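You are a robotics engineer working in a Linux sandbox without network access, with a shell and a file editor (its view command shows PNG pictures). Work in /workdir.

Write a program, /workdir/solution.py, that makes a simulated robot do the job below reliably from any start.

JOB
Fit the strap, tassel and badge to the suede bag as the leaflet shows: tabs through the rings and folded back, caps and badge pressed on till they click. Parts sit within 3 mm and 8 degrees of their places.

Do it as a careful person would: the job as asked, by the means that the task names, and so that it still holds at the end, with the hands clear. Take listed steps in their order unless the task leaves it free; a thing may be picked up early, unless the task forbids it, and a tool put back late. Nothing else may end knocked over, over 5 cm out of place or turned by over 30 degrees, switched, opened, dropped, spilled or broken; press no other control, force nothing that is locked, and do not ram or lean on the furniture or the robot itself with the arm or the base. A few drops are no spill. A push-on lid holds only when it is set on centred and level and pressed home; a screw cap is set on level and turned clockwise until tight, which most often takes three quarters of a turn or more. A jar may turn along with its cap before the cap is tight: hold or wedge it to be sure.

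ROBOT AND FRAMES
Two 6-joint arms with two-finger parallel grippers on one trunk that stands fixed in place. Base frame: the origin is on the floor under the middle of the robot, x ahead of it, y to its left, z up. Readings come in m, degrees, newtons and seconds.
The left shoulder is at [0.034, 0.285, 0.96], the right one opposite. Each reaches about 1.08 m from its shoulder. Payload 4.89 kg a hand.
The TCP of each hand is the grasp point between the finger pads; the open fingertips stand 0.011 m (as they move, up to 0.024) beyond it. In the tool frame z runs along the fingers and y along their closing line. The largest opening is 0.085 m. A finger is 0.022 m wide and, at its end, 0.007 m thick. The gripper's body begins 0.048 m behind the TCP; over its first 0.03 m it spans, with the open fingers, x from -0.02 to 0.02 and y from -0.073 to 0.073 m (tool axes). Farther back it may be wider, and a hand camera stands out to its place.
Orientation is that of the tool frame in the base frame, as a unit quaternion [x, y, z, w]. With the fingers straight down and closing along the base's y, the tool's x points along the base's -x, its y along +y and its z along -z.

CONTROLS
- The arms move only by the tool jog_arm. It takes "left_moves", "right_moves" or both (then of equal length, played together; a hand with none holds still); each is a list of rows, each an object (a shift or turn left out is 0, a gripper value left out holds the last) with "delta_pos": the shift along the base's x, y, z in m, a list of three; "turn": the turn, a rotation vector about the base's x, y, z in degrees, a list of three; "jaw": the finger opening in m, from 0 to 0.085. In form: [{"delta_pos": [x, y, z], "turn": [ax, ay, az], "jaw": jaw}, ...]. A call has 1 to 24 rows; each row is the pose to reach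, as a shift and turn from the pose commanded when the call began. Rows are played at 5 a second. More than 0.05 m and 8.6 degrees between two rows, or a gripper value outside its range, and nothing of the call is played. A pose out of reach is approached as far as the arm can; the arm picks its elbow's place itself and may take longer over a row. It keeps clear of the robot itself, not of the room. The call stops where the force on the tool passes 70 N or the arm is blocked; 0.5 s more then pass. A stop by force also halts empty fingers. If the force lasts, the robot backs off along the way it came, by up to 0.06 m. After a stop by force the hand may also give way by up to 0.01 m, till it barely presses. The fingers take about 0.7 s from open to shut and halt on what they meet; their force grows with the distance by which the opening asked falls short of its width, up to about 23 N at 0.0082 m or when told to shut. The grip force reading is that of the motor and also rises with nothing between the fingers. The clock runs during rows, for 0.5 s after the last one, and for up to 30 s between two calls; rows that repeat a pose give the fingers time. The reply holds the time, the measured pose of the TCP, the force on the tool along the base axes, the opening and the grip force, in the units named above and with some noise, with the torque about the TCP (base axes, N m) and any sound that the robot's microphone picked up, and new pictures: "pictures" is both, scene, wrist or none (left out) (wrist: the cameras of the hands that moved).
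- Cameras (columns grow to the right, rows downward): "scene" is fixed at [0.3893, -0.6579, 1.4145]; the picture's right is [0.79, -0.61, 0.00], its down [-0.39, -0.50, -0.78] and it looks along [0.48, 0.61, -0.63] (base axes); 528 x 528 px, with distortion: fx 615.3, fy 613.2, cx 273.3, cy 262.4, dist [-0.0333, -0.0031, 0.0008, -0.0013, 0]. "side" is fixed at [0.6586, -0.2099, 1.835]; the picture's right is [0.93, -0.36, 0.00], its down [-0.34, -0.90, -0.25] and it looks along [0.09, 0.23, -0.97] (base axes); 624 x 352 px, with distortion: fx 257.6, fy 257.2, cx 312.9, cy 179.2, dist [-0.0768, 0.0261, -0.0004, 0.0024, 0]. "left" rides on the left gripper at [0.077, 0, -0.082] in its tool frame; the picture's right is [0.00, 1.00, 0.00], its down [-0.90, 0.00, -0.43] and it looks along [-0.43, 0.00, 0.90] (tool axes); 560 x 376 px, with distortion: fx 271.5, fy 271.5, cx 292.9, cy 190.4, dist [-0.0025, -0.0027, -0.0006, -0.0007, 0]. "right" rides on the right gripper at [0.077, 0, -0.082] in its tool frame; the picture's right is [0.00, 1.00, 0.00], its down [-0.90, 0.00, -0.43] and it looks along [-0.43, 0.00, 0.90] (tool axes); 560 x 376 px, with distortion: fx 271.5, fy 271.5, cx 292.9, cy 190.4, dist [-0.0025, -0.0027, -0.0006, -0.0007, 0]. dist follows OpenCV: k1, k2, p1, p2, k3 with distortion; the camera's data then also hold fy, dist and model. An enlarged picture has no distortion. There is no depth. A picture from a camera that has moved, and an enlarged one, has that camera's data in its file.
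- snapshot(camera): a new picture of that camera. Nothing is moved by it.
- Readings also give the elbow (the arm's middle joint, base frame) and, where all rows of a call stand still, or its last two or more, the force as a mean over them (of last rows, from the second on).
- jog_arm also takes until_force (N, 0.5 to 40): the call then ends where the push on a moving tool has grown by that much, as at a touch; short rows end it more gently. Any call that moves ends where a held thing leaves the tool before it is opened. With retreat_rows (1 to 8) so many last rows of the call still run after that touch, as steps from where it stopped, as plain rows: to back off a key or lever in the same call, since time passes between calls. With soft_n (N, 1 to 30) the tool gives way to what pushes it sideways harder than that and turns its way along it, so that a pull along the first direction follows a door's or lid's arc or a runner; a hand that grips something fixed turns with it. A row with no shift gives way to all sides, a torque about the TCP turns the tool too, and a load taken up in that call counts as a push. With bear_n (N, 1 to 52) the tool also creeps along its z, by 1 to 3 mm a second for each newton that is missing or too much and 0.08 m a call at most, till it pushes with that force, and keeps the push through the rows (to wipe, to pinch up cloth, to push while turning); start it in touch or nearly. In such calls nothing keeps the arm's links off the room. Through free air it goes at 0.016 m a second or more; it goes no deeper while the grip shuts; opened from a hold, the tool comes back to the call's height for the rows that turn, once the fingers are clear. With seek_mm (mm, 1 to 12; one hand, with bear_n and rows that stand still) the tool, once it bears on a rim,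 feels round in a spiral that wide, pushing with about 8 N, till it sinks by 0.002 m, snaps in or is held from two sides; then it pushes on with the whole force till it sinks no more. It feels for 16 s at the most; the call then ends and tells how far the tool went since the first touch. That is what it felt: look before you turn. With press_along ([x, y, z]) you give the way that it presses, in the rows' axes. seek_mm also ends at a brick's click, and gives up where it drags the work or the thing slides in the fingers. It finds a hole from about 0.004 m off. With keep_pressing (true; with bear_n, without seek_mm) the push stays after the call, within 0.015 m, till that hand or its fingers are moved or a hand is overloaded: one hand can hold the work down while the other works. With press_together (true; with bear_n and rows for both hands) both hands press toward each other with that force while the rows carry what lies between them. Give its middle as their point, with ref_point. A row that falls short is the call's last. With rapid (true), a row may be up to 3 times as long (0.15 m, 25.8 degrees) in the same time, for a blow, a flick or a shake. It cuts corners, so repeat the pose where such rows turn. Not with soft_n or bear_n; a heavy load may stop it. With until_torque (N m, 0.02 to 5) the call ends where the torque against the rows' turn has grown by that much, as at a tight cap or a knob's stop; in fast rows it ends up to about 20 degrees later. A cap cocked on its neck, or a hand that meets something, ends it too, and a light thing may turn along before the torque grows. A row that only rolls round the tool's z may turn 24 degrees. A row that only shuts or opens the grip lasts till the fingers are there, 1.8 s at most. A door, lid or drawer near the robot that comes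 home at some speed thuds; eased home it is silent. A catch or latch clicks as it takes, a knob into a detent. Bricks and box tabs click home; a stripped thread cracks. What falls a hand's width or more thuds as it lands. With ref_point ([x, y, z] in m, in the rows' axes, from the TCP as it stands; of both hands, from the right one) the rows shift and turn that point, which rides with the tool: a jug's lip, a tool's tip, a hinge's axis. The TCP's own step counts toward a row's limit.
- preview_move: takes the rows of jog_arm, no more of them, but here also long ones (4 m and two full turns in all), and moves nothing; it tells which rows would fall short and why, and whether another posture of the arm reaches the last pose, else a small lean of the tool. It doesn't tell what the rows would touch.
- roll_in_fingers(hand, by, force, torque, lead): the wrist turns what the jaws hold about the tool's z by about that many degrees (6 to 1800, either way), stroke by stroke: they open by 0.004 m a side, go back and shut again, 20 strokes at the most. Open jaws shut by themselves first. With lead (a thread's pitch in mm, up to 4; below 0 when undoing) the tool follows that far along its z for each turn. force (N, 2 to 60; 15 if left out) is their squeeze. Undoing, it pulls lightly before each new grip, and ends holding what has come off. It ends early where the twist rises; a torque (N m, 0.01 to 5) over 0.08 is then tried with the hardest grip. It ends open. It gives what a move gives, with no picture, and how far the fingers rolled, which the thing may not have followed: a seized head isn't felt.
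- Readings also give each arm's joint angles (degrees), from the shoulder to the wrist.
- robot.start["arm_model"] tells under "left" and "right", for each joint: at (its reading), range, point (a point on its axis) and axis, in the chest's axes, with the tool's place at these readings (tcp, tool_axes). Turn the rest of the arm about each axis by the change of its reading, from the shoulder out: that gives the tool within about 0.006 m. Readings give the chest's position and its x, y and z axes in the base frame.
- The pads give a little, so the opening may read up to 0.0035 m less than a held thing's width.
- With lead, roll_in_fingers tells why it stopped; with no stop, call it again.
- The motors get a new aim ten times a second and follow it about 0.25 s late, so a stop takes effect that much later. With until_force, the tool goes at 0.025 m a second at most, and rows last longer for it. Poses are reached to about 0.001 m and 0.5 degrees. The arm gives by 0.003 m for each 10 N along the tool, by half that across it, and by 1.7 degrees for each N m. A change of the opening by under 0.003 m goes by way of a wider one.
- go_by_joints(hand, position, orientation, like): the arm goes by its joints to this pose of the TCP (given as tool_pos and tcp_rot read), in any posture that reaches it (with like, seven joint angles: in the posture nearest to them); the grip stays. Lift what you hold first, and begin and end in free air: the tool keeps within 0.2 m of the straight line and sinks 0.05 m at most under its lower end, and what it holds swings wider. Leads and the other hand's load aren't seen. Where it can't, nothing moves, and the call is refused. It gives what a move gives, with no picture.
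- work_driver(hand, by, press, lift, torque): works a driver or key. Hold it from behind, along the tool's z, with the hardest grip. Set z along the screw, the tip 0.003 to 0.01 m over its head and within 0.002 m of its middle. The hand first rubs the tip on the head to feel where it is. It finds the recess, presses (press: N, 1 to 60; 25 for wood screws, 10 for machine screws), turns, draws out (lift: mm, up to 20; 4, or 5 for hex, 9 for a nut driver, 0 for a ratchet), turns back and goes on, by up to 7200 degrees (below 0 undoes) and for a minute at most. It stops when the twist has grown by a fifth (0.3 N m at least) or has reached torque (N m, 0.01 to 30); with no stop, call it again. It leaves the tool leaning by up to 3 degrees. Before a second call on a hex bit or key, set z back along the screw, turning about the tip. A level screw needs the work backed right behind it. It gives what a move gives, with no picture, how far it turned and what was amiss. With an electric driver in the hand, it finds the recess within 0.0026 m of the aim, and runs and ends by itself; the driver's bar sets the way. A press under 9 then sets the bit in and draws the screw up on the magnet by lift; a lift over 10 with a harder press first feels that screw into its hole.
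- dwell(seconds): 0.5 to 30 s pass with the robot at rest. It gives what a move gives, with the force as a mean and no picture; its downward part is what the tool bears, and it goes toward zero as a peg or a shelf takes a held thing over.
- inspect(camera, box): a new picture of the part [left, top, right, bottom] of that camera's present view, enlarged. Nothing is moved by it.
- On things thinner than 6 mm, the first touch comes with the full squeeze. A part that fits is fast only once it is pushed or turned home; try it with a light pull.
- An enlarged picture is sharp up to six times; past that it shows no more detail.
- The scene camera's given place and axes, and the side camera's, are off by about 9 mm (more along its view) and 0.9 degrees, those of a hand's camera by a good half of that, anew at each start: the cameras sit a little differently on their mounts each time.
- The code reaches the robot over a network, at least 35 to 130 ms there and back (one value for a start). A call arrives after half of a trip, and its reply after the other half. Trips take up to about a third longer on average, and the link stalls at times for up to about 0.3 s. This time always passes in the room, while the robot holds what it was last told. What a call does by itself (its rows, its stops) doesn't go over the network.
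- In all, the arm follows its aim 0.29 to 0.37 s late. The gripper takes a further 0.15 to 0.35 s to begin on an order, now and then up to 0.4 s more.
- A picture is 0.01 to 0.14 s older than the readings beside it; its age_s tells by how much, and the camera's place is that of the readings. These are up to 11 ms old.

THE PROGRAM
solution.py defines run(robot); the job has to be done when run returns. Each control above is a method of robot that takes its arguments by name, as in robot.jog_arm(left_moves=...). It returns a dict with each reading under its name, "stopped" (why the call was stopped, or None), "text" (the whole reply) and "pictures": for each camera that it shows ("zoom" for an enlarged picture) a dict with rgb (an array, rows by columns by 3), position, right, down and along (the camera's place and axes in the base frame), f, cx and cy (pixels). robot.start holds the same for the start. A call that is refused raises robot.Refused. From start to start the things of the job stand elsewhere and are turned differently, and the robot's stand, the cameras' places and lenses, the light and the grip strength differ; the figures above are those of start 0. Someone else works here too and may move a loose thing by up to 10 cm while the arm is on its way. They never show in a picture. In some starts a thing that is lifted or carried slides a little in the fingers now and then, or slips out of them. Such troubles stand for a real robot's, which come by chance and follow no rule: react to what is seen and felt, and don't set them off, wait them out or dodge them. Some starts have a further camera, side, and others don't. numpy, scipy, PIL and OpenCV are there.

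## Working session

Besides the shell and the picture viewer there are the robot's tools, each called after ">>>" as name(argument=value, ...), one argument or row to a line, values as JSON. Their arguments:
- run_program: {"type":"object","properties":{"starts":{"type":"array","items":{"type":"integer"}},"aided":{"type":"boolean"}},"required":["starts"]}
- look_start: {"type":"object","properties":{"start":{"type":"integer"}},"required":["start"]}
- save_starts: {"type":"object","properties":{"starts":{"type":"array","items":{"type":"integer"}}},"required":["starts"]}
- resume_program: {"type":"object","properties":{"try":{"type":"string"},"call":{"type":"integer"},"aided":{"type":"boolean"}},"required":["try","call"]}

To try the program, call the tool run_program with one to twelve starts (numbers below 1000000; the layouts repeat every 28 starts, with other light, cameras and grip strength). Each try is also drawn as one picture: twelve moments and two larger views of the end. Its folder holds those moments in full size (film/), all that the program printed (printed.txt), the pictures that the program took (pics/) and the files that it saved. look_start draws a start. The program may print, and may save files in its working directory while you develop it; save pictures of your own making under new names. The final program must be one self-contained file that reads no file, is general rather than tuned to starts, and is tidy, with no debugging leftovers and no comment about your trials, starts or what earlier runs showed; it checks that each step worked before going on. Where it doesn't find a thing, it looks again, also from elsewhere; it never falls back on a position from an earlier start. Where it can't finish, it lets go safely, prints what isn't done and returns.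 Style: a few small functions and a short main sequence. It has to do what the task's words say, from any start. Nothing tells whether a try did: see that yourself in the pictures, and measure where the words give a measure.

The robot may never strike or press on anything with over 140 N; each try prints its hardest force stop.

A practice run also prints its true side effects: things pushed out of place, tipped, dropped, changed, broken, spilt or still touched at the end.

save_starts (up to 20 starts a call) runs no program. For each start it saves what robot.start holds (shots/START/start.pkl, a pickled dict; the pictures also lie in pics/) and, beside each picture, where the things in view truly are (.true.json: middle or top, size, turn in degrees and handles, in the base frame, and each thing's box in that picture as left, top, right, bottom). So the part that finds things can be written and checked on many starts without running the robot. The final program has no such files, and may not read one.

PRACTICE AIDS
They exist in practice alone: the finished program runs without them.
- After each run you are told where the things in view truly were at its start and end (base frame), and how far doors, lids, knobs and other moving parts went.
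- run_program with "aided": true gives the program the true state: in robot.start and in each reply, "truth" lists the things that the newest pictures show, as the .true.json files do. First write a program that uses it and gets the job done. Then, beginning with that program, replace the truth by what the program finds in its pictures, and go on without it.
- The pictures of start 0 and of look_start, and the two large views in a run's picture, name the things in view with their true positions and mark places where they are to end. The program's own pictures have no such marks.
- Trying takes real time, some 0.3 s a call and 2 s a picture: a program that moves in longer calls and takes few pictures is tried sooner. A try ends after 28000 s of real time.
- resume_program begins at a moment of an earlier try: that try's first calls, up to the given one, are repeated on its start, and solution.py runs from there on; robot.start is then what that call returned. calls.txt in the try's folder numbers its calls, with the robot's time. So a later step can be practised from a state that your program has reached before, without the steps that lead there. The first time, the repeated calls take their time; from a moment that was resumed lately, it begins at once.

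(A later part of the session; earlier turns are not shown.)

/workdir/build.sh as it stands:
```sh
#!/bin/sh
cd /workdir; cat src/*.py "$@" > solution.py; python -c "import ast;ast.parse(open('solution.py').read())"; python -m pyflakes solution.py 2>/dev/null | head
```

View /workdir/v/a.png

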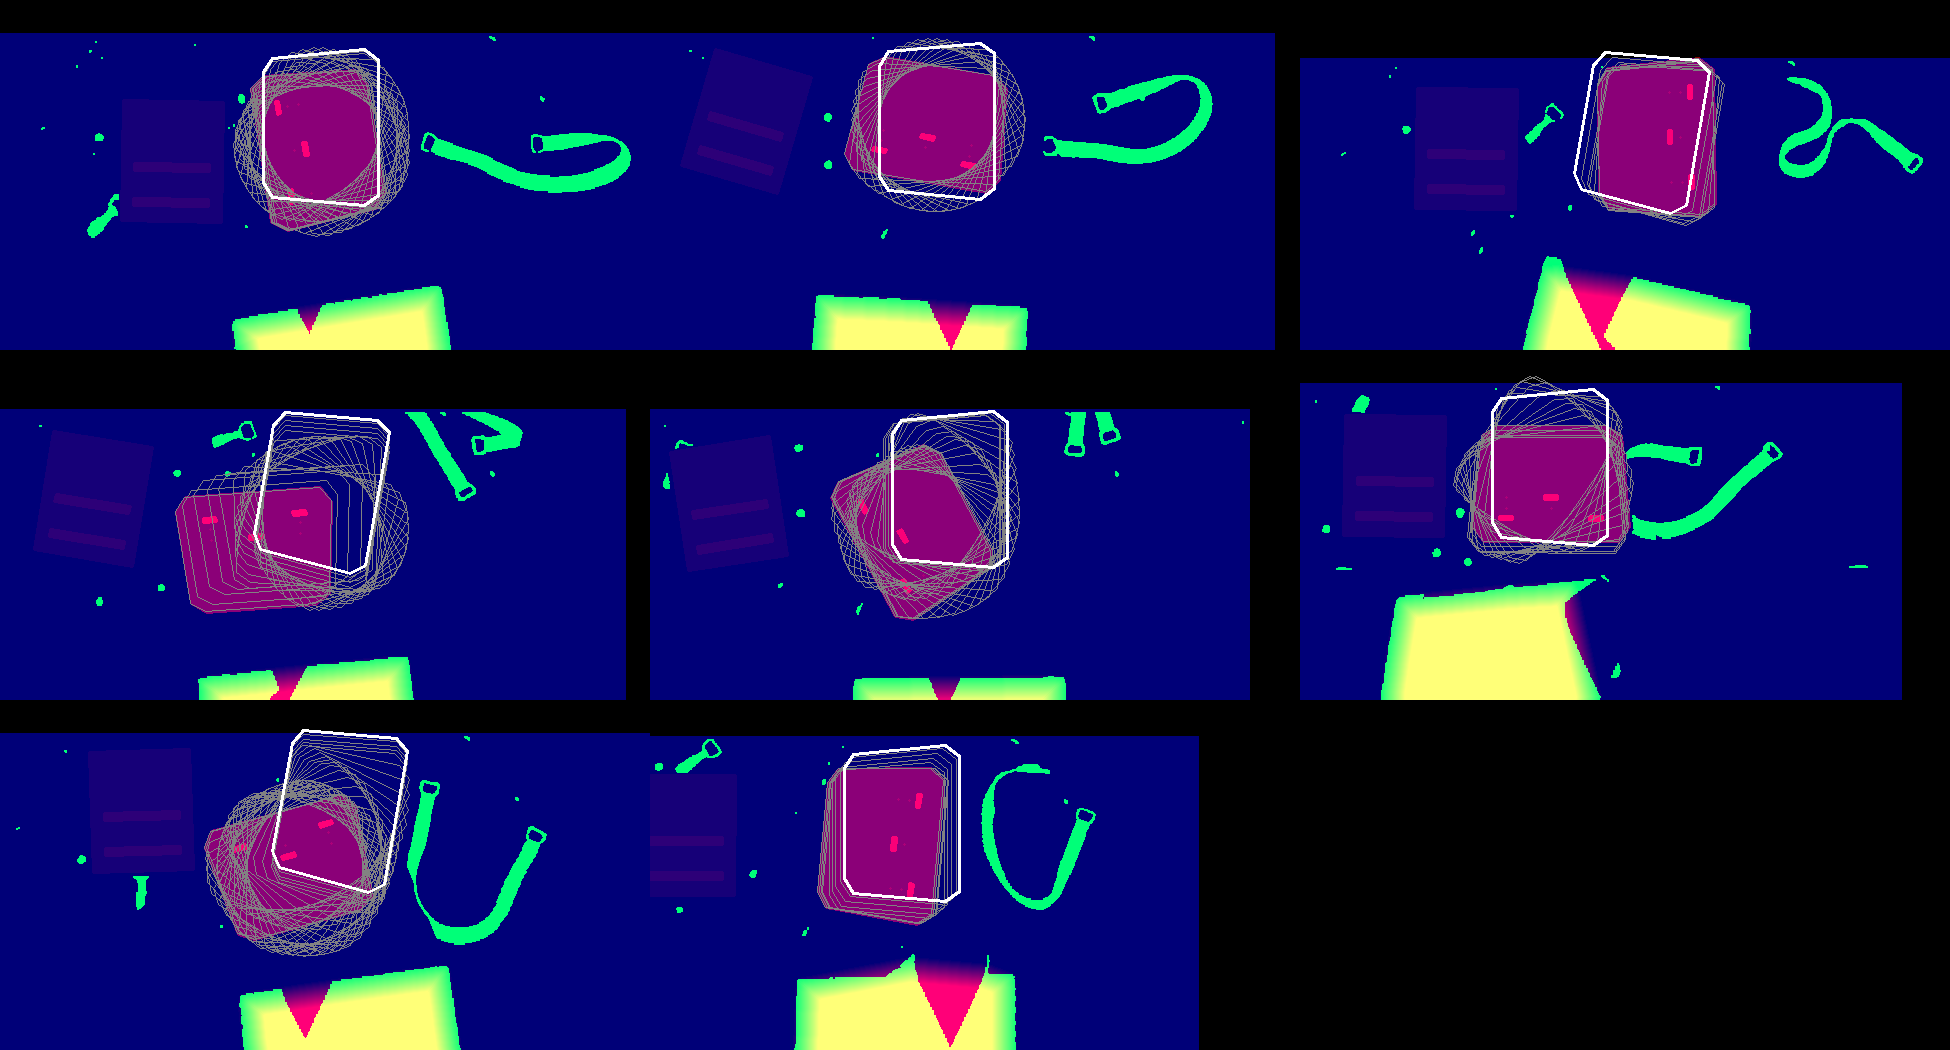

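```bash
cd /workdir && ls -la src dev/trace.py build.sh && wc -l src/*.py
```

```text
-rwxr-xr-x 1 agent agent  168 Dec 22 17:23 build.sh
-rw-r--r-- 1 agent agent 5462 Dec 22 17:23 dev/trace.py

src:
total 96
drwxr-xr-x  2 agent agent  4096 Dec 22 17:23 .
drwxr-xr-x 10 agent agent  4096 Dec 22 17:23 ..
-rw-r--r--  1 agent agent 10525 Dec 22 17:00 a_motion.py
-rw-r--r--  1 agent agent  3458 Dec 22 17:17 b_shapes.py
-rw-r--r--  1 agent agent  8807 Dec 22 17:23 c_things.py
-rw-r--r--  1 agent agent 10007 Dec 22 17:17 d_vision.py
-rw-r--r--  1 agent agent  7339 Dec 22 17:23 e_bench.py
-rw-r--r--  1 agent agent 10072 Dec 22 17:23 f_finding.py
-rw-r--r--  1 agent agent  8246 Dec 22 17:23 g_handling.py
-rw-r--r--  1 agent agent  4825 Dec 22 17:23 h_layout.py
-rw-r--r--  1 agent agent  5471 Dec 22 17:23 i_steps.py
  260 src/a_motion.py
   69 src/b_shapes.py
  149 src/c_things.py
  190 src/d_vision.py
  158 src/e_bench.py
  221 src/f_finding.py
  154 src/g_handling.py
   86 src/h_layout.py
  122 src/i_steps.py
 1409 total
```

```bash
cd /workdir && ls && cat src/a_motion.py src/b_shapes.py src/c_things.py
```

```text
build.sh
dev
pics
runs
shots
solution.py
src
src_old
start0
v
"""Fits the strap, the tassel and the badge to the suede bag, in the order of the leaflet."""
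import itertools
from collections import namedtuple

import cv2
import numpy as np
from scipy import ndimage
from scipy.optimize import least_squares
from scipy.spatial.transform import Rotation


class Setback(Exception):
    """A step did not work out."""


# ---------------------------------------------------------------- frames

UP = np.array([0.0, 0.0, 1.0])


def shift(x=0.0, y=0.0, z=0.0):
    offset = np.stack(np.broadcast_arrays(x, y, z), -1)
    pose = np.tile(np.eye(4), (*offset.shape[:-1], 1, 1))
    pose[..., :3, 3] = offset
    return pose


def turn(x=0.0, y=0.0, z=0.0):
    """The pose of a rotation vector, in degrees."""
    vector = np.radians(np.stack(np.broadcast_arrays(x, y, z), -1))
    pose = np.tile(np.eye(4), (vector.size // 3, 1, 1))
    pose[:, :3, :3] = Rotation.from_rotvec(vector.reshape(-1, 3)).as_matrix()
    return pose.reshape(*vector.shape[:-1], 4, 4)


def inverse(pose):
    return np.linalg.inv(pose)


def every(*choices):
    """All products of one pose out of each choice."""
    poses = np.eye(4)[None]
    for choice in choices:
        poses = (poses[:, None] @ np.reshape(choice, (-1, 4, 4))).reshape(-1, 4, 4)
    return poses


def carry(pose, points):
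    """Points given in the frame of a pose, or of each of many poses."""
    origin = pose[:3, 3] if pose.ndim == 2 else pose[:, None, :3, 3]
    return np.asarray(points, float) @ np.swapaxes(pose[..., :3, :3], -1, -2) + origin


def turn_between(start, goal):
    """The rotation vector from one pose to another, in degrees about the base's axes."""
    return Rotation.from_matrix(goal[..., :3, :3] @ start[:3, :3].T).as_rotvec(degrees=True)


def gap(one, other):
    return np.linalg.norm((one - other)[..., :3, 3], axis=-1)


def angle(one, other):
    return np.linalg.norm(turn_between(one, other), axis=-1)


def bearing(vector):
    return np.degrees(np.arctan2(vector[..., 1], vector[..., 0]))


def heading(pose):
    return bearing(pose[..., 1]) - 90


def tilt(pose):
    return np.degrees(np.arccos(np.clip(pose[..., 2, 2], -1, 1)))


def wrapped(degrees):
    return (degrees + 180) % 360 - 180


def unit(vector):
    return vector / (np.linalg.norm(vector, axis=-1, keepdims=True) + 1e-12)


def raised(pose, by):
    return shift(z=by) @ pose


def at_height(pose, z):
    return raised(pose, z - pose[..., 2, 3])


def pointing(yaw, lean=0.0):
    """Fingers down, the camera behind them as seen along yaw, the tips swung ahead by lean."""
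    return turn(z=yaw) @ turn(y=180 - np.asarray(lean))


def grid(xs, ys, zs):
    return np.array(list(itertools.product(*map(np.atleast_1d, (xs, ys, zs)))), float)


# ---------------------------------------------------------------- the robot

ARM_BASE = np.array([0.06, 0.42, 0.96])
ARM_SPAN, WRIST_OFFSET, WRIST_LINK, HAND_LENGTH = 0.811, 0.134, 0.1, 0.242
ROLL_LIMIT, WIDEST = 172, 0.085
ROW_SHIFT, ROW_TURN, MOST_ROWS = 0.046, 8.2, 24
MOUNT = shift(0.077, 0, -0.082) @ turn(y=-25.47) @ turn(z=90)


def tip_length(width):
    """How far the fingertips stand beyond the TCP at an opening."""
    return np.interp(width, [0, 0.02, 0.045, 0.065, WIDEST], [0.0242, 0.024, 0.0217, 0.0175, 0.011])


def finger_sections(width, margin=0.0):
    """Rings of points round each finger, from its tip to the palm, in the tool's frame."""
    tip, inner = tip_length(width), width / 2
    sections = [(tip + margin, 0.008, inner, inner + 0.007), (tip - 0.003, 0.011, inner, inner + 0.0075),
                (tip - 0.014, 0.011, inner, inner + 0.013), (tip - 0.039, 0.011, inner, inner + 0.02),
                (tip - 0.043, 0.018, inner, inner + 0.028), (-0.05, 0.02, 0.012, max(inner + 0.031, 0.066))]
    finger = np.array([grid(np.linspace(-1, 1, 4) * (half + margin), [near - margin, far + margin], z)
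                       for z, half, near, far in sections])
    return finger, finger * (1, -1, 1)


def hand_hull(*widths):
    """Points on the outside of a hand and its camera, with the fingers at each of the openings."""
    fingers = [finger for width in widths for finger in finger_sections(width)]
    halfway = [(finger[1:-1] + finger[2:]) / 2 for finger in fingers]
    body = carry(turn(z=np.arange(0, 360, 30)), [(0.045, 0, -0.08), (0.07, 0, -0.13), (0.07, 0, -0.25)])
    camera = carry(MOUNT, grid([-0.023, 0, 0.023], [-0.023, 0, 0.023], [0.003, -0.023]))
    return np.vstack([points.reshape(-1, 3) for points in (*fingers, *halfway, body, camera)])


def camera_pose(picture):
    pose = shift(*picture["position"])
    pose[:3, :3] = Rotation.from_matrix(np.transpose([picture[key] for key in ("right", "down", "along")])).as_matrix()
    return pose


class Body:
    """The robot's controls and its two hands."""

    def __init__(self, robot):
        self.robot = robot
        self.left, self.right = Hand(self, "left", 1), Hand(self, "right", -1)
        self.hands = (self.left, self.right)

    def call(self, name, **arguments):
        try:
            reply = getattr(self.robot, name)(**arguments)
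        except self.robot.Refused as refusal:
            raise Setback(f"{name} was refused: {refusal}") from refusal
        for hand in self.hands:
            if hand.side + "_tool_pos" in reply:
                hand.read(reply)
        return reply

    def play(self, routes, jaw=None, **options):
        """Plays a list of poses for each hand, together; returns the last reply."""
        count = max(map(len, routes.values()))
        origin = {hand: hand.pose for hand in routes}
        for first in range(0, count, MOST_ROWS):
            moves = {}
            for hand, poses in routes.items():
                part = [poses[min(i, len(poses) - 1)] for i in range(first, min(count, first + MOST_ROWS))]
                moves[hand.side + "_moves"] = [
                    {"delta_pos": (pose - origin[hand])[:3, 3].tolist(),
                     "turn": turn_between(origin[hand], pose).tolist(),
                     **({} if jaw is None else {"jaw": float(jaw)})} for pose in part]
                origin[hand] = part[-1]
            reply = self.call("jog_arm", **moves, **options)
            if reply["stopped"]:
                break
        return reply


class Hand:
    """One arm with its gripper and its camera."""

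    def __init__(self, body, side, sign):
        self.body, self.side, self.sign = body, side, sign
        self.base = ARM_BASE * (1, sign, 1)
        self.rest = shift(0.6, 0.36 * sign, 1.17) @ pointing(0, 10)
        self.read(body.robot.start)
        self.lens = body.robot.start["pictures"][side]
        self.offset = shift(*(self.pose - camera_pose(self.lens) @ inverse(MOUNT))[:3, 3])
        self.mount, self.cast = MOUNT, np.zeros(2)
        self.load = None

    def read(self, reply):
        self.pose = shift(*reply[self.side + "_tool_pos"])
        self.pose[:3, :3] = Rotation.from_quat(reply[self.side + "_tcp_rot"]).as_matrix()
        self.width = reply[self.side + "_width"]

    def wrist(self, position, along):
        """The forearm's end as seen from the arm's base, the elbow's axis and the way of the wrist's link."""
        middle = position - HAND_LENGTH * along - self.base
        x, y = middle[..., 0], middle[..., 1]
        swing = np.arctan2(y, x) + self.sign * np.arcsin(np.minimum(1.0, WRIST_OFFSET / np.hypot(x, y)))
        across = np.stack([-np.sin(swing), np.cos(swing), 0 * swing], -1)
        link = unit(np.cross(along, across))
        return middle - WRIST_LINK * link + self.sign * WRIST_OFFSET * across, across, link

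    def roll(self, pose):
        link = self.wrist(pose[..., :3, 3], pose[..., :3, 2])[2]
        return np.degrees(np.arctan2(np.sum(link * pose[..., :3, 1], -1), -np.sum(link * pose[..., :3, 0], -1)))

    def rolled(self, position, along, roll):
        """The tool's pose at a position, with the fingers along a direction and the wrist so rolled."""
        link = self.wrist(position, along)[2]
        pose = shift(*position.T)
        pose[..., :3, :3] = np.stack([-link, np.cross(link, along), along], -1)
        return pose @ turn(z=roll)

    def spare_reach(self, pose):
        return ARM_SPAN - np.linalg.norm(self.wrist(pose[..., :3, 3], pose[..., :3, 2])[0], axis=-1)

    def reaches(self, pose, spare=0.006):
        """Whether the arm can take a pose with its forearm well above the table."""
        forearm_end, across, _ = self.wrist(pose[..., :3, 3], pose[..., :3, 2])
        return ((self.spare_reach(pose) > spare) & (np.abs(self.roll(pose)) < ROLL_LIMIT)
                & (np.abs(np.sum(across * pose[..., :3, 2], -1)) < 0.85) & (forearm_end[..., 2] > -0.13))

    def between(self, start, goal, count):
        """Poses on the straight way, with the wrist rolling the way round that its joint allows."""
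        position, along = (np.linspace(start[:3, i], goal[:3, i], count + 1) for i in (3, 2))
        return self.rolled(position, unit(along), np.linspace(self.roll(start), self.roll(goal), count + 1))

    def route(self, *poses, step=ROW_SHIFT):
        """Poses a row apart along the way through the given ones."""
        rows = []
        for start, goal in zip([self.pose, *poses], poses):
            coarse = self.between(start, goal, 5)
            sweep = 5 * max(angle(*pair) for pair in zip(coarse, coarse[1:]))
            rows.extend(self.between(start, goal, int(max(gap(start, goal) / step, sweep / ROW_TURN)) + 1)[1:])
        return rows

    def move(self, *poses, step=ROW_SHIFT, **options):
        return self.body.play({self: self.route(*poses, step=step)}, **options)

    def set_jaw(self, jaw):
        return self.body.call("jog_arm", **{self.side + "_moves": [{"jaw": float(jaw)}]})

    def look(self, point=None, span=0.0):
        """The camera's whole view, or an enlarged one that spans a length round a point."""
        size = np.array(self.lens["rgb"].shape[1::-1])
        middle = half = size / 2
        if point is not None:
            local = carry(inverse(self.pose @ self.mount), point)
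            scale = self.lens["f"] / max(local[2], 0.01)
            half = half * np.clip(scale * span / size[1], 1 / 6, 1)
            middle = np.clip(scale * local[:2] + (self.lens["cx"], self.lens["cy"]), half, size - half)
        box = [round(value) for value in (*(middle - half), *(middle + half))]
        view = View(self, self.body.call("inspect", camera=self.side, box=box)["pictures"]["zoom"])
        self.pose = view.tool
        return view


# ---------------------------------------------------------------- outlines

# An outline is a table of samples: place (3), direction (3), outward direction (3), the radius of
# the rounding, and the least and most that the outward direction may face the eye for it to show.

def line(start, end, outward=(0, 0, 0), radius=0.0, facing=(-1, 1), pitch=0.003):
    start, end = np.array(start, float), np.array(end, float)
    count = max(1, round(np.linalg.norm(end - start) / pitch + 0.01))
    places = start + np.outer((np.arange(count) + 0.5) / count, end - start)
    rest = [*unit(end - start), *unit(np.array(outward, float)), radius, *facing]
    return np.hstack([places, np.tile(rest, (count, 1))])


def wire(points, radius, pitch=0.003):
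    """Both flanks of a round wire."""
    return np.vstack([line(*ends[::way], radius=radius, pitch=pitch)
                      for ends in zip(points, points[1:]) for way in (1, -1)])


def block(low, high, rounding=0.0, pitch=0.003):
    """A box: a sharp one shows every edge in sight, a rounded one only its silhouette."""
    middle, half = np.add(low, high) / 2, np.abs(np.subtract(high, low)) / 2 - rounding
    edges = []
    for axis, first, second in itertools.product(range(3), (-1, 1), (-1, 1)):
        along, outward = np.roll([1, 0, 0], axis), np.roll([0, first, second], axis)
        edges.append(line(middle + half * (outward - along), middle + half * (outward + along), outward,
                          rounding, (-0.71, 0.71 if rounding else 1), pitch))
    return np.vstack(edges)


def hoop(radius, z, slope=90.0, facing=(0.2, 1), count=24):
    """A circle about the z axis, on a surface whose normal rises by slope."""
    around = (np.arange(count) + 0.5) * 2 * np.pi / count
    spoke = np.column_stack([np.cos(around), np.sin(around), np.zeros(count)])
    outward = np.cos(np.radians(slope)) * spoke + np.sin(np.radians(slope)) * UP
    return np.hstack([radius * spoke + z * UP, np.cross(UP, spoke), outward, np.tile([0, *facing], (count, 1))])


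def placed(pose, outline):
    turned = [outline[:, i:i + 3] @ pose[:3, :3].T for i in (3, 6)]
    return np.hstack([carry(pose, outline[:, :3]), *turned, outline[:, 9:]])


def has(points, face=(0, 0, 0), wanted=1):
    """Points that should show a colour; given a face, only to an eye in front of it."""
    return np.hstack([points[:, :3], np.tile([*face, 0.4 * np.linalg.norm(face), wanted], (len(points), 1))])


def lacks(points, face=(0, 0, 0)):
    return has(points, face, wanted=0)


class Shape:
    """The look of a thing: its outline, and groups of points that have or lack a colour."""

    def __init__(self, *outlines, probes):
        self.outline = table = np.vstack(outlines).astype(np.float32)
        self.place, self.along, self.outward = table[:, 0:3], table[:, 3:6], table[:, 6:9]
        self.radius, self.least, self.most = table[:, 9:].T
        self.probes = [(colour, np.vstack(points)) for colour, *points in probes]

    def rim(self, eyes):
        """For each eye, in the shape's frame: the points of the outline and which of them show."""
        normal = unit(np.cross(self.along, self.place - eyes[:, None].astype(np.float32)))
        facing = -np.sum(np.cross(normal, self.along) * self.outward, -1)
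        normal *= np.where(np.sum(normal * self.outward, -1) < 0, -1, 1)[..., None]
        return self.place + self.radius[:, None] * normal, (facing >= self.least) & (facing <= self.most)


# ---------------------------------------------------------------- the things of the job

TABLE = 0.74
BOARD_TOP, RAIL_TOP, BAG_TOP = TABLE + 0.009, TABLE + 0.018, TABLE + 0.056
STUD_TOP = 0.0135


class Tab:
    """A tab of the bag. In the frame of its root it folds toward -y, and its part lies toward +y."""

    def __init__(self, name, root, length, studs):
        self.name, self.root, self.length = name, root, length
        self.studs = [at_height(root @ shift(y=-distance), 0) for distance in studs]
        base = block((-0.0123, -0.0125, -0.0067), (0.0123, 0.0005 - length, -0.0015))
        stud = np.vstack([hoop(0.0016, STUD_TOP - 0.0012, 45, (-0.7, 1), 12), wire([(0, 0, 0.009), (0, 0, 0.012)], 0.00165, 0.001)])
        self.base = np.vstack([placed(root, base), *(placed(pose, stud) for pose in self.studs)])
        blade = block((-0.0122, -0.00135, 0), (0.0122, 0.00135, length))
        holes = [placed(shift(z=distance + 0.001) @ turn(x=side), hoop(0.0032, 0.00135, facing=(0.4, 1), count=12))
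                 for distance in studs for side in (90, -90)]
        self.shape = Shape(blade[blade[:, 2] > 0.001], *holes,
                           probes=[("leather", has(grid([-0.008, 0.008], 0, np.linspace(0.3, 0.9, 5) * length)))])

    def blade(self, fold):
        return self.root @ turn(x=fold)


# A hold: a frame whose y is the closing line, the width across it, and the points where the pads should bear.
Hold = namedtuple("Hold", "frame width contact")
# A kind of loose part: its look, points that enclose it, the colour it is spotted by and where that is on it,
# its poses on level ground, its holds, and the turns that leave it as it was.
Part = namedtuple("Part", "name shape hull colour heart rests holds twins")


class Seat:
    """The place of a part on the bag."""

    def __init__(self, name, part, pose, tab=None):
        self.name, self.part, self.pose, self.tab = name, part, pose, tab


def d_ring(bar, upto):
    arc = [(0.01685 * np.cos(a), bar + 0.0112 + 0.0167 * np.sin(a), 0) for a in np.radians(np.arange(0, upto + 1, 10))]
    side = np.array([(0.01685, bar + 0.002, 0), *arc])
    return np.vstack([wire(points, 0.0016) for points in (side, side * (-1, 1, 1), [(-0.015, bar, 0), (0.015, bar, 0)])])


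def bag_shape(*more):
    piping = [[(-0.105, y, -0.004), (0.105, y, -0.004)] for y in (0.1032, -0.1093)]
    piping += [[(side * 0.1397, -0.07, -0.004), (side * 0.152, 0.08, -0.004)] for side in (1, -1)]
    band = [line((-0.105, y, 0.0006), (0.105, y, 0.0006), pitch=0.004) for y in (-0.0647, -0.0901)]
    band += [line((side * 0.1199, -0.066, 0.0006), (side * 0.1177, -0.08, 0.0006)) for side in (1, -1)]
    plate = placed(PLATE, block((-0.0161, -0.0061, 0.0003), (0.0161, 0.0061, 0.0035)))
    return Shape(*(wire(ends, 0.00155, 0.007) for ends in piping), *band, plate, *(tab.base for tab in TABS), *more,
                 probes=[("suede", has(grid([-0.125, -0.05, -0.03, 0.03, 0.05, 0.125], np.linspace(-0.05, 0.085, 5), 0))),
                         ("leather", has(grid(np.linspace(-0.1, 0.1, 9), -0.078, 0)), has(grid([-0.09, 0.09], 0.043, 0.005)))])


def cap_shape():
    profile = [(0.007, 0, 0.002), (0.0055, 0, 0.0034), (0.003, 0, 0.0046), (0, 0, 0.005)]
    ribs = np.vstack([line(low, high, np.cross((0, 1, 0), np.subtract(high, low)), facing=(-0.1, 0.1), pitch=0.0015)
                      for low, high in zip(profile, profile[1:])])
    return Shape(hoop(0.00697, -0.005, -45, (-0.71, 1), 36), hoop(0.007, 0.002, 22, (-0.38, 1), 36),
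                 hoop(0.0022, -0.005, -90, count=20), wire([(0, 0, -0.0045), (0, 0, 0.0015)], 0.007, 0.0012),
                 *(placed(turn(z=around), ribs) for around in range(0, 360, 30)),
                 probes=[("chrome", has(grid([-0.003, 0, 0.003], [-0.003, 0, 0.003], 0))), ("chrome", lacks(hoop(0.012, 0)))])


def lettering(z):
    """The straight strokes of the word on the badge."""
    stems = [((x + side, -0.0015, z), (x + side, 0.002, z)) for x in (-0.0074, -0.0036, -0.0016, 0.00375, 0.0094)
             for side in (-0.00045, 0.00045)]
    bars = [((x, y + side, z), (x + 0.003, y + side, z)) for x in (-0.001, 0.01) for y in (-0.0023, 0, 0.0023)
            for side in (-0.0004, 0.0004)]
    return np.vstack([line(*ends, UP, facing=(0.3, 1), pitch=0.0018) for ends in stems + bars])


def patch(length, low, high):
    return grid(np.linspace(-length / 2, length / 2, 5), 0, np.linspace(low, high, 6))


FAR_TAB = Tab("right-hand tab", shift(0.09, 0.075, 0.007), 0.0564, (0.021, 0.043))
NEAR_TAB = Tab("left-hand tab", shift(-0.09, 0.075, 0.007), 0.0564, (0.021, 0.043))
MIDDLE_TAB = Tab("middle tab", shift(0, 0.029, 0.007) @ turn(z=180), 0.0372, (0.024,))
STRAP_TABS, TABS = (FAR_TAB, NEAR_TAB), (FAR_TAB, NEAR_TAB, MIDDLE_TAB)
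PLATE = shift(0.0749, -0.0369, 0)
BAG = bag_shape()
BAG_CORNERS = np.array([(side * x, y, 0) for side in (1, -1) for x, y in
                        ((0.11, -0.111), (0.139, -0.092), (0.156, 0.092), (0.135, 0.12))])

RAILS = [((-0.075, y - 0.007, 0), (0.075, y + 0.007, RAIL_TOP - BOARD_TOP)) for y in (0.011, 0.0812)]
BOARD = Shape(block((-0.1, -0.1197, -0.009), (0.1, 0.1197, 0), 0.0005, 0.008), *(block(*rail, pitch=0.008) for rail in RAILS),
              probes=[("wood", has(grid(np.linspace(-0.085, 0.085, 5), np.linspace(-0.105, 0.105, 6), 0))),
                      ("wood", lacks(grid([-0.115, 0.115], [-0.08, 0, 0.08], -0.009)),
                       lacks(grid([-0.07, 0, 0.07], [-0.135, 0.135], -0.009)))])

RIVET = (0, 0.0128, 0)
RING = Part(
    "strap ring",
    Shape(d_ring(-0.032, 40), block((-0.0118, -0.0088, -0.0048), (0.0118, 0.033, 0.0048), 0.002),
          placed(shift(*RIVET), hoop(0.0036, 0.0066, facing=(-0.05, 1), count=16)),
          probes=[("leather", has(grid([-0.009, 0.009], [-0.006, 0.003, 0.022, 0.03], 0))),
                  ("leather", lacks(grid([-0.008, 0, 0.008], [-0.016, -0.026], 0))),
                  ("leather", lacks(hoop(0.0015, 0.0066)[::3, :3] + RIVET, UP), has(hoop(0.0015, -0.005)[::3, :3] + RIVET, -UP))]),
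    hull=np.vstack([grid([-0.0184, 0.0184], [-0.033, -0.02], 0), grid([-0.012, 0.012], [-0.008, 0.033], [-0.005, 0.005])]),
    colour="leather", heart=shift(y=0.012),
    rests=shift(z=[0.005, 0.005, 0.016, 0.016]) @ turn(y=[0, 180, 90, -90]),
    holds=[Hold(shift(y=0.015) @ turn(z=90), 0.024, patch(0.016, -0.003, 0.004)),
           Hold(shift(y=0.02) @ turn(y=90) @ turn(z=90), 0.011, patch(0.016, -0.005, 0.005))],
    twins=shift())

TASSEL = Part(
    "tassel",
    Shape(d_ring(-0.042, 70), *(wire([(0, start, 0), (0, end, 0)], radius) for start, end, radius in
                                ((-0.015, -0.005, 0.00485), (0.002, 0.011, 0.0079), (0.013, 0.04, 0.0084))),
          placed(turn(x=-90), np.vstack([hoop(0.0079, 0.011, 0), hoop(0.0084, 0.0431, 0)])),
          probes=[("red", has(grid([-0.003, 0.003], [-0.01, 0.018, 0.025, 0.032, 0.039], 0))),
                  ("red", lacks(grid([-0.003, 0.003], [-0.03, 0.006], 0)))]),
    hull=np.vstack([grid([-0.0184, 0.0184], [-0.043, -0.03], 0), grid([-0.007, 0.007], [0, 0.043], [-0.007, 0.007])]),
    colour="red", heart=shift(y=0.027),
    rests=shift(z=[0.007, 0.012, 0.012]) @ turn(y=[0, 35, -35]),
    holds=[Hold(shift(y=0.014) @ turn(y=roll) @ turn(z=90), 0.0155, patch(0.016, -0.003, 0.003)) for roll in (0, 20, -20)],
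    twins=shift())

BADGE = Part(
    "badge",
    Shape(block((-0.0189, -0.009, -0.0035), (0.0189, 0.009, 0.0038), 0.0012), lettering(0.0038),
          probes=[("brass", has(grid(np.linspace(-0.015, 0.015, 5), [-0.005, 0.005], 0.002)))]),
    hull=grid([-0.019, 0.019], [-0.009, 0.009], [-0.0035, 0.0035]),
    colour="brass", heart=shift(),
    rests=shift(z=[0.0035, 0.0035, 0.009, 0.009]) @ turn(x=[0, 180, 90, -90]),
    holds=[Hold(shift(), 0.018, patch(0.016, -0.002, 0.003)), Hold(turn(z=90), 0.038, patch(0.008, -0.002, 0.002))],
    twins=shift())

CAP = Part(
    "cap", cap_shape(),
    hull=np.vstack([hoop(radius, z, count=12)[:, :3] for radius, z in ((0.007, -0.005), (0.007, 0.002), (0.002, 0.005))]),
    colour="chrome", heart=shift(),
    rests=shift(z=[0.005, 0.005, 0.007]) @ turn(y=[0, 180, 86]),
    holds=[*(Hold(shift(z=-0.001) @ turn(z=around), 0.0136, patch(0.003, -0.003, 0.003)) for around in range(0, 180, 15)),
           Hold(turn(x=90), 0.01, patch(0.003, -0.002, 0.002))],
    twins=turn(z=np.arange(0, 360, 10)))

RING_SEATS = [Seat(f"strap ring on the {tab.name}", RING, tab.root @ shift(0, 0.0265, -0.002), tab) for tab in STRAP_TABS]
TASSEL_SEAT = Seat("tassel", TASSEL, MIDDLE_TAB.root @ shift(0, 0.0365, 0), MIDDLE_TAB)
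CAP_SEATS = [Seat(f"cap {number} of the {tab.name}", CAP, raised(stud, 0.014))
             for tab in TABS for number, stud in enumerate(tab.studs, 1)]
BADGE_SEAT = Seat("badge", BADGE, raised(PLATE, 0.0045))
```

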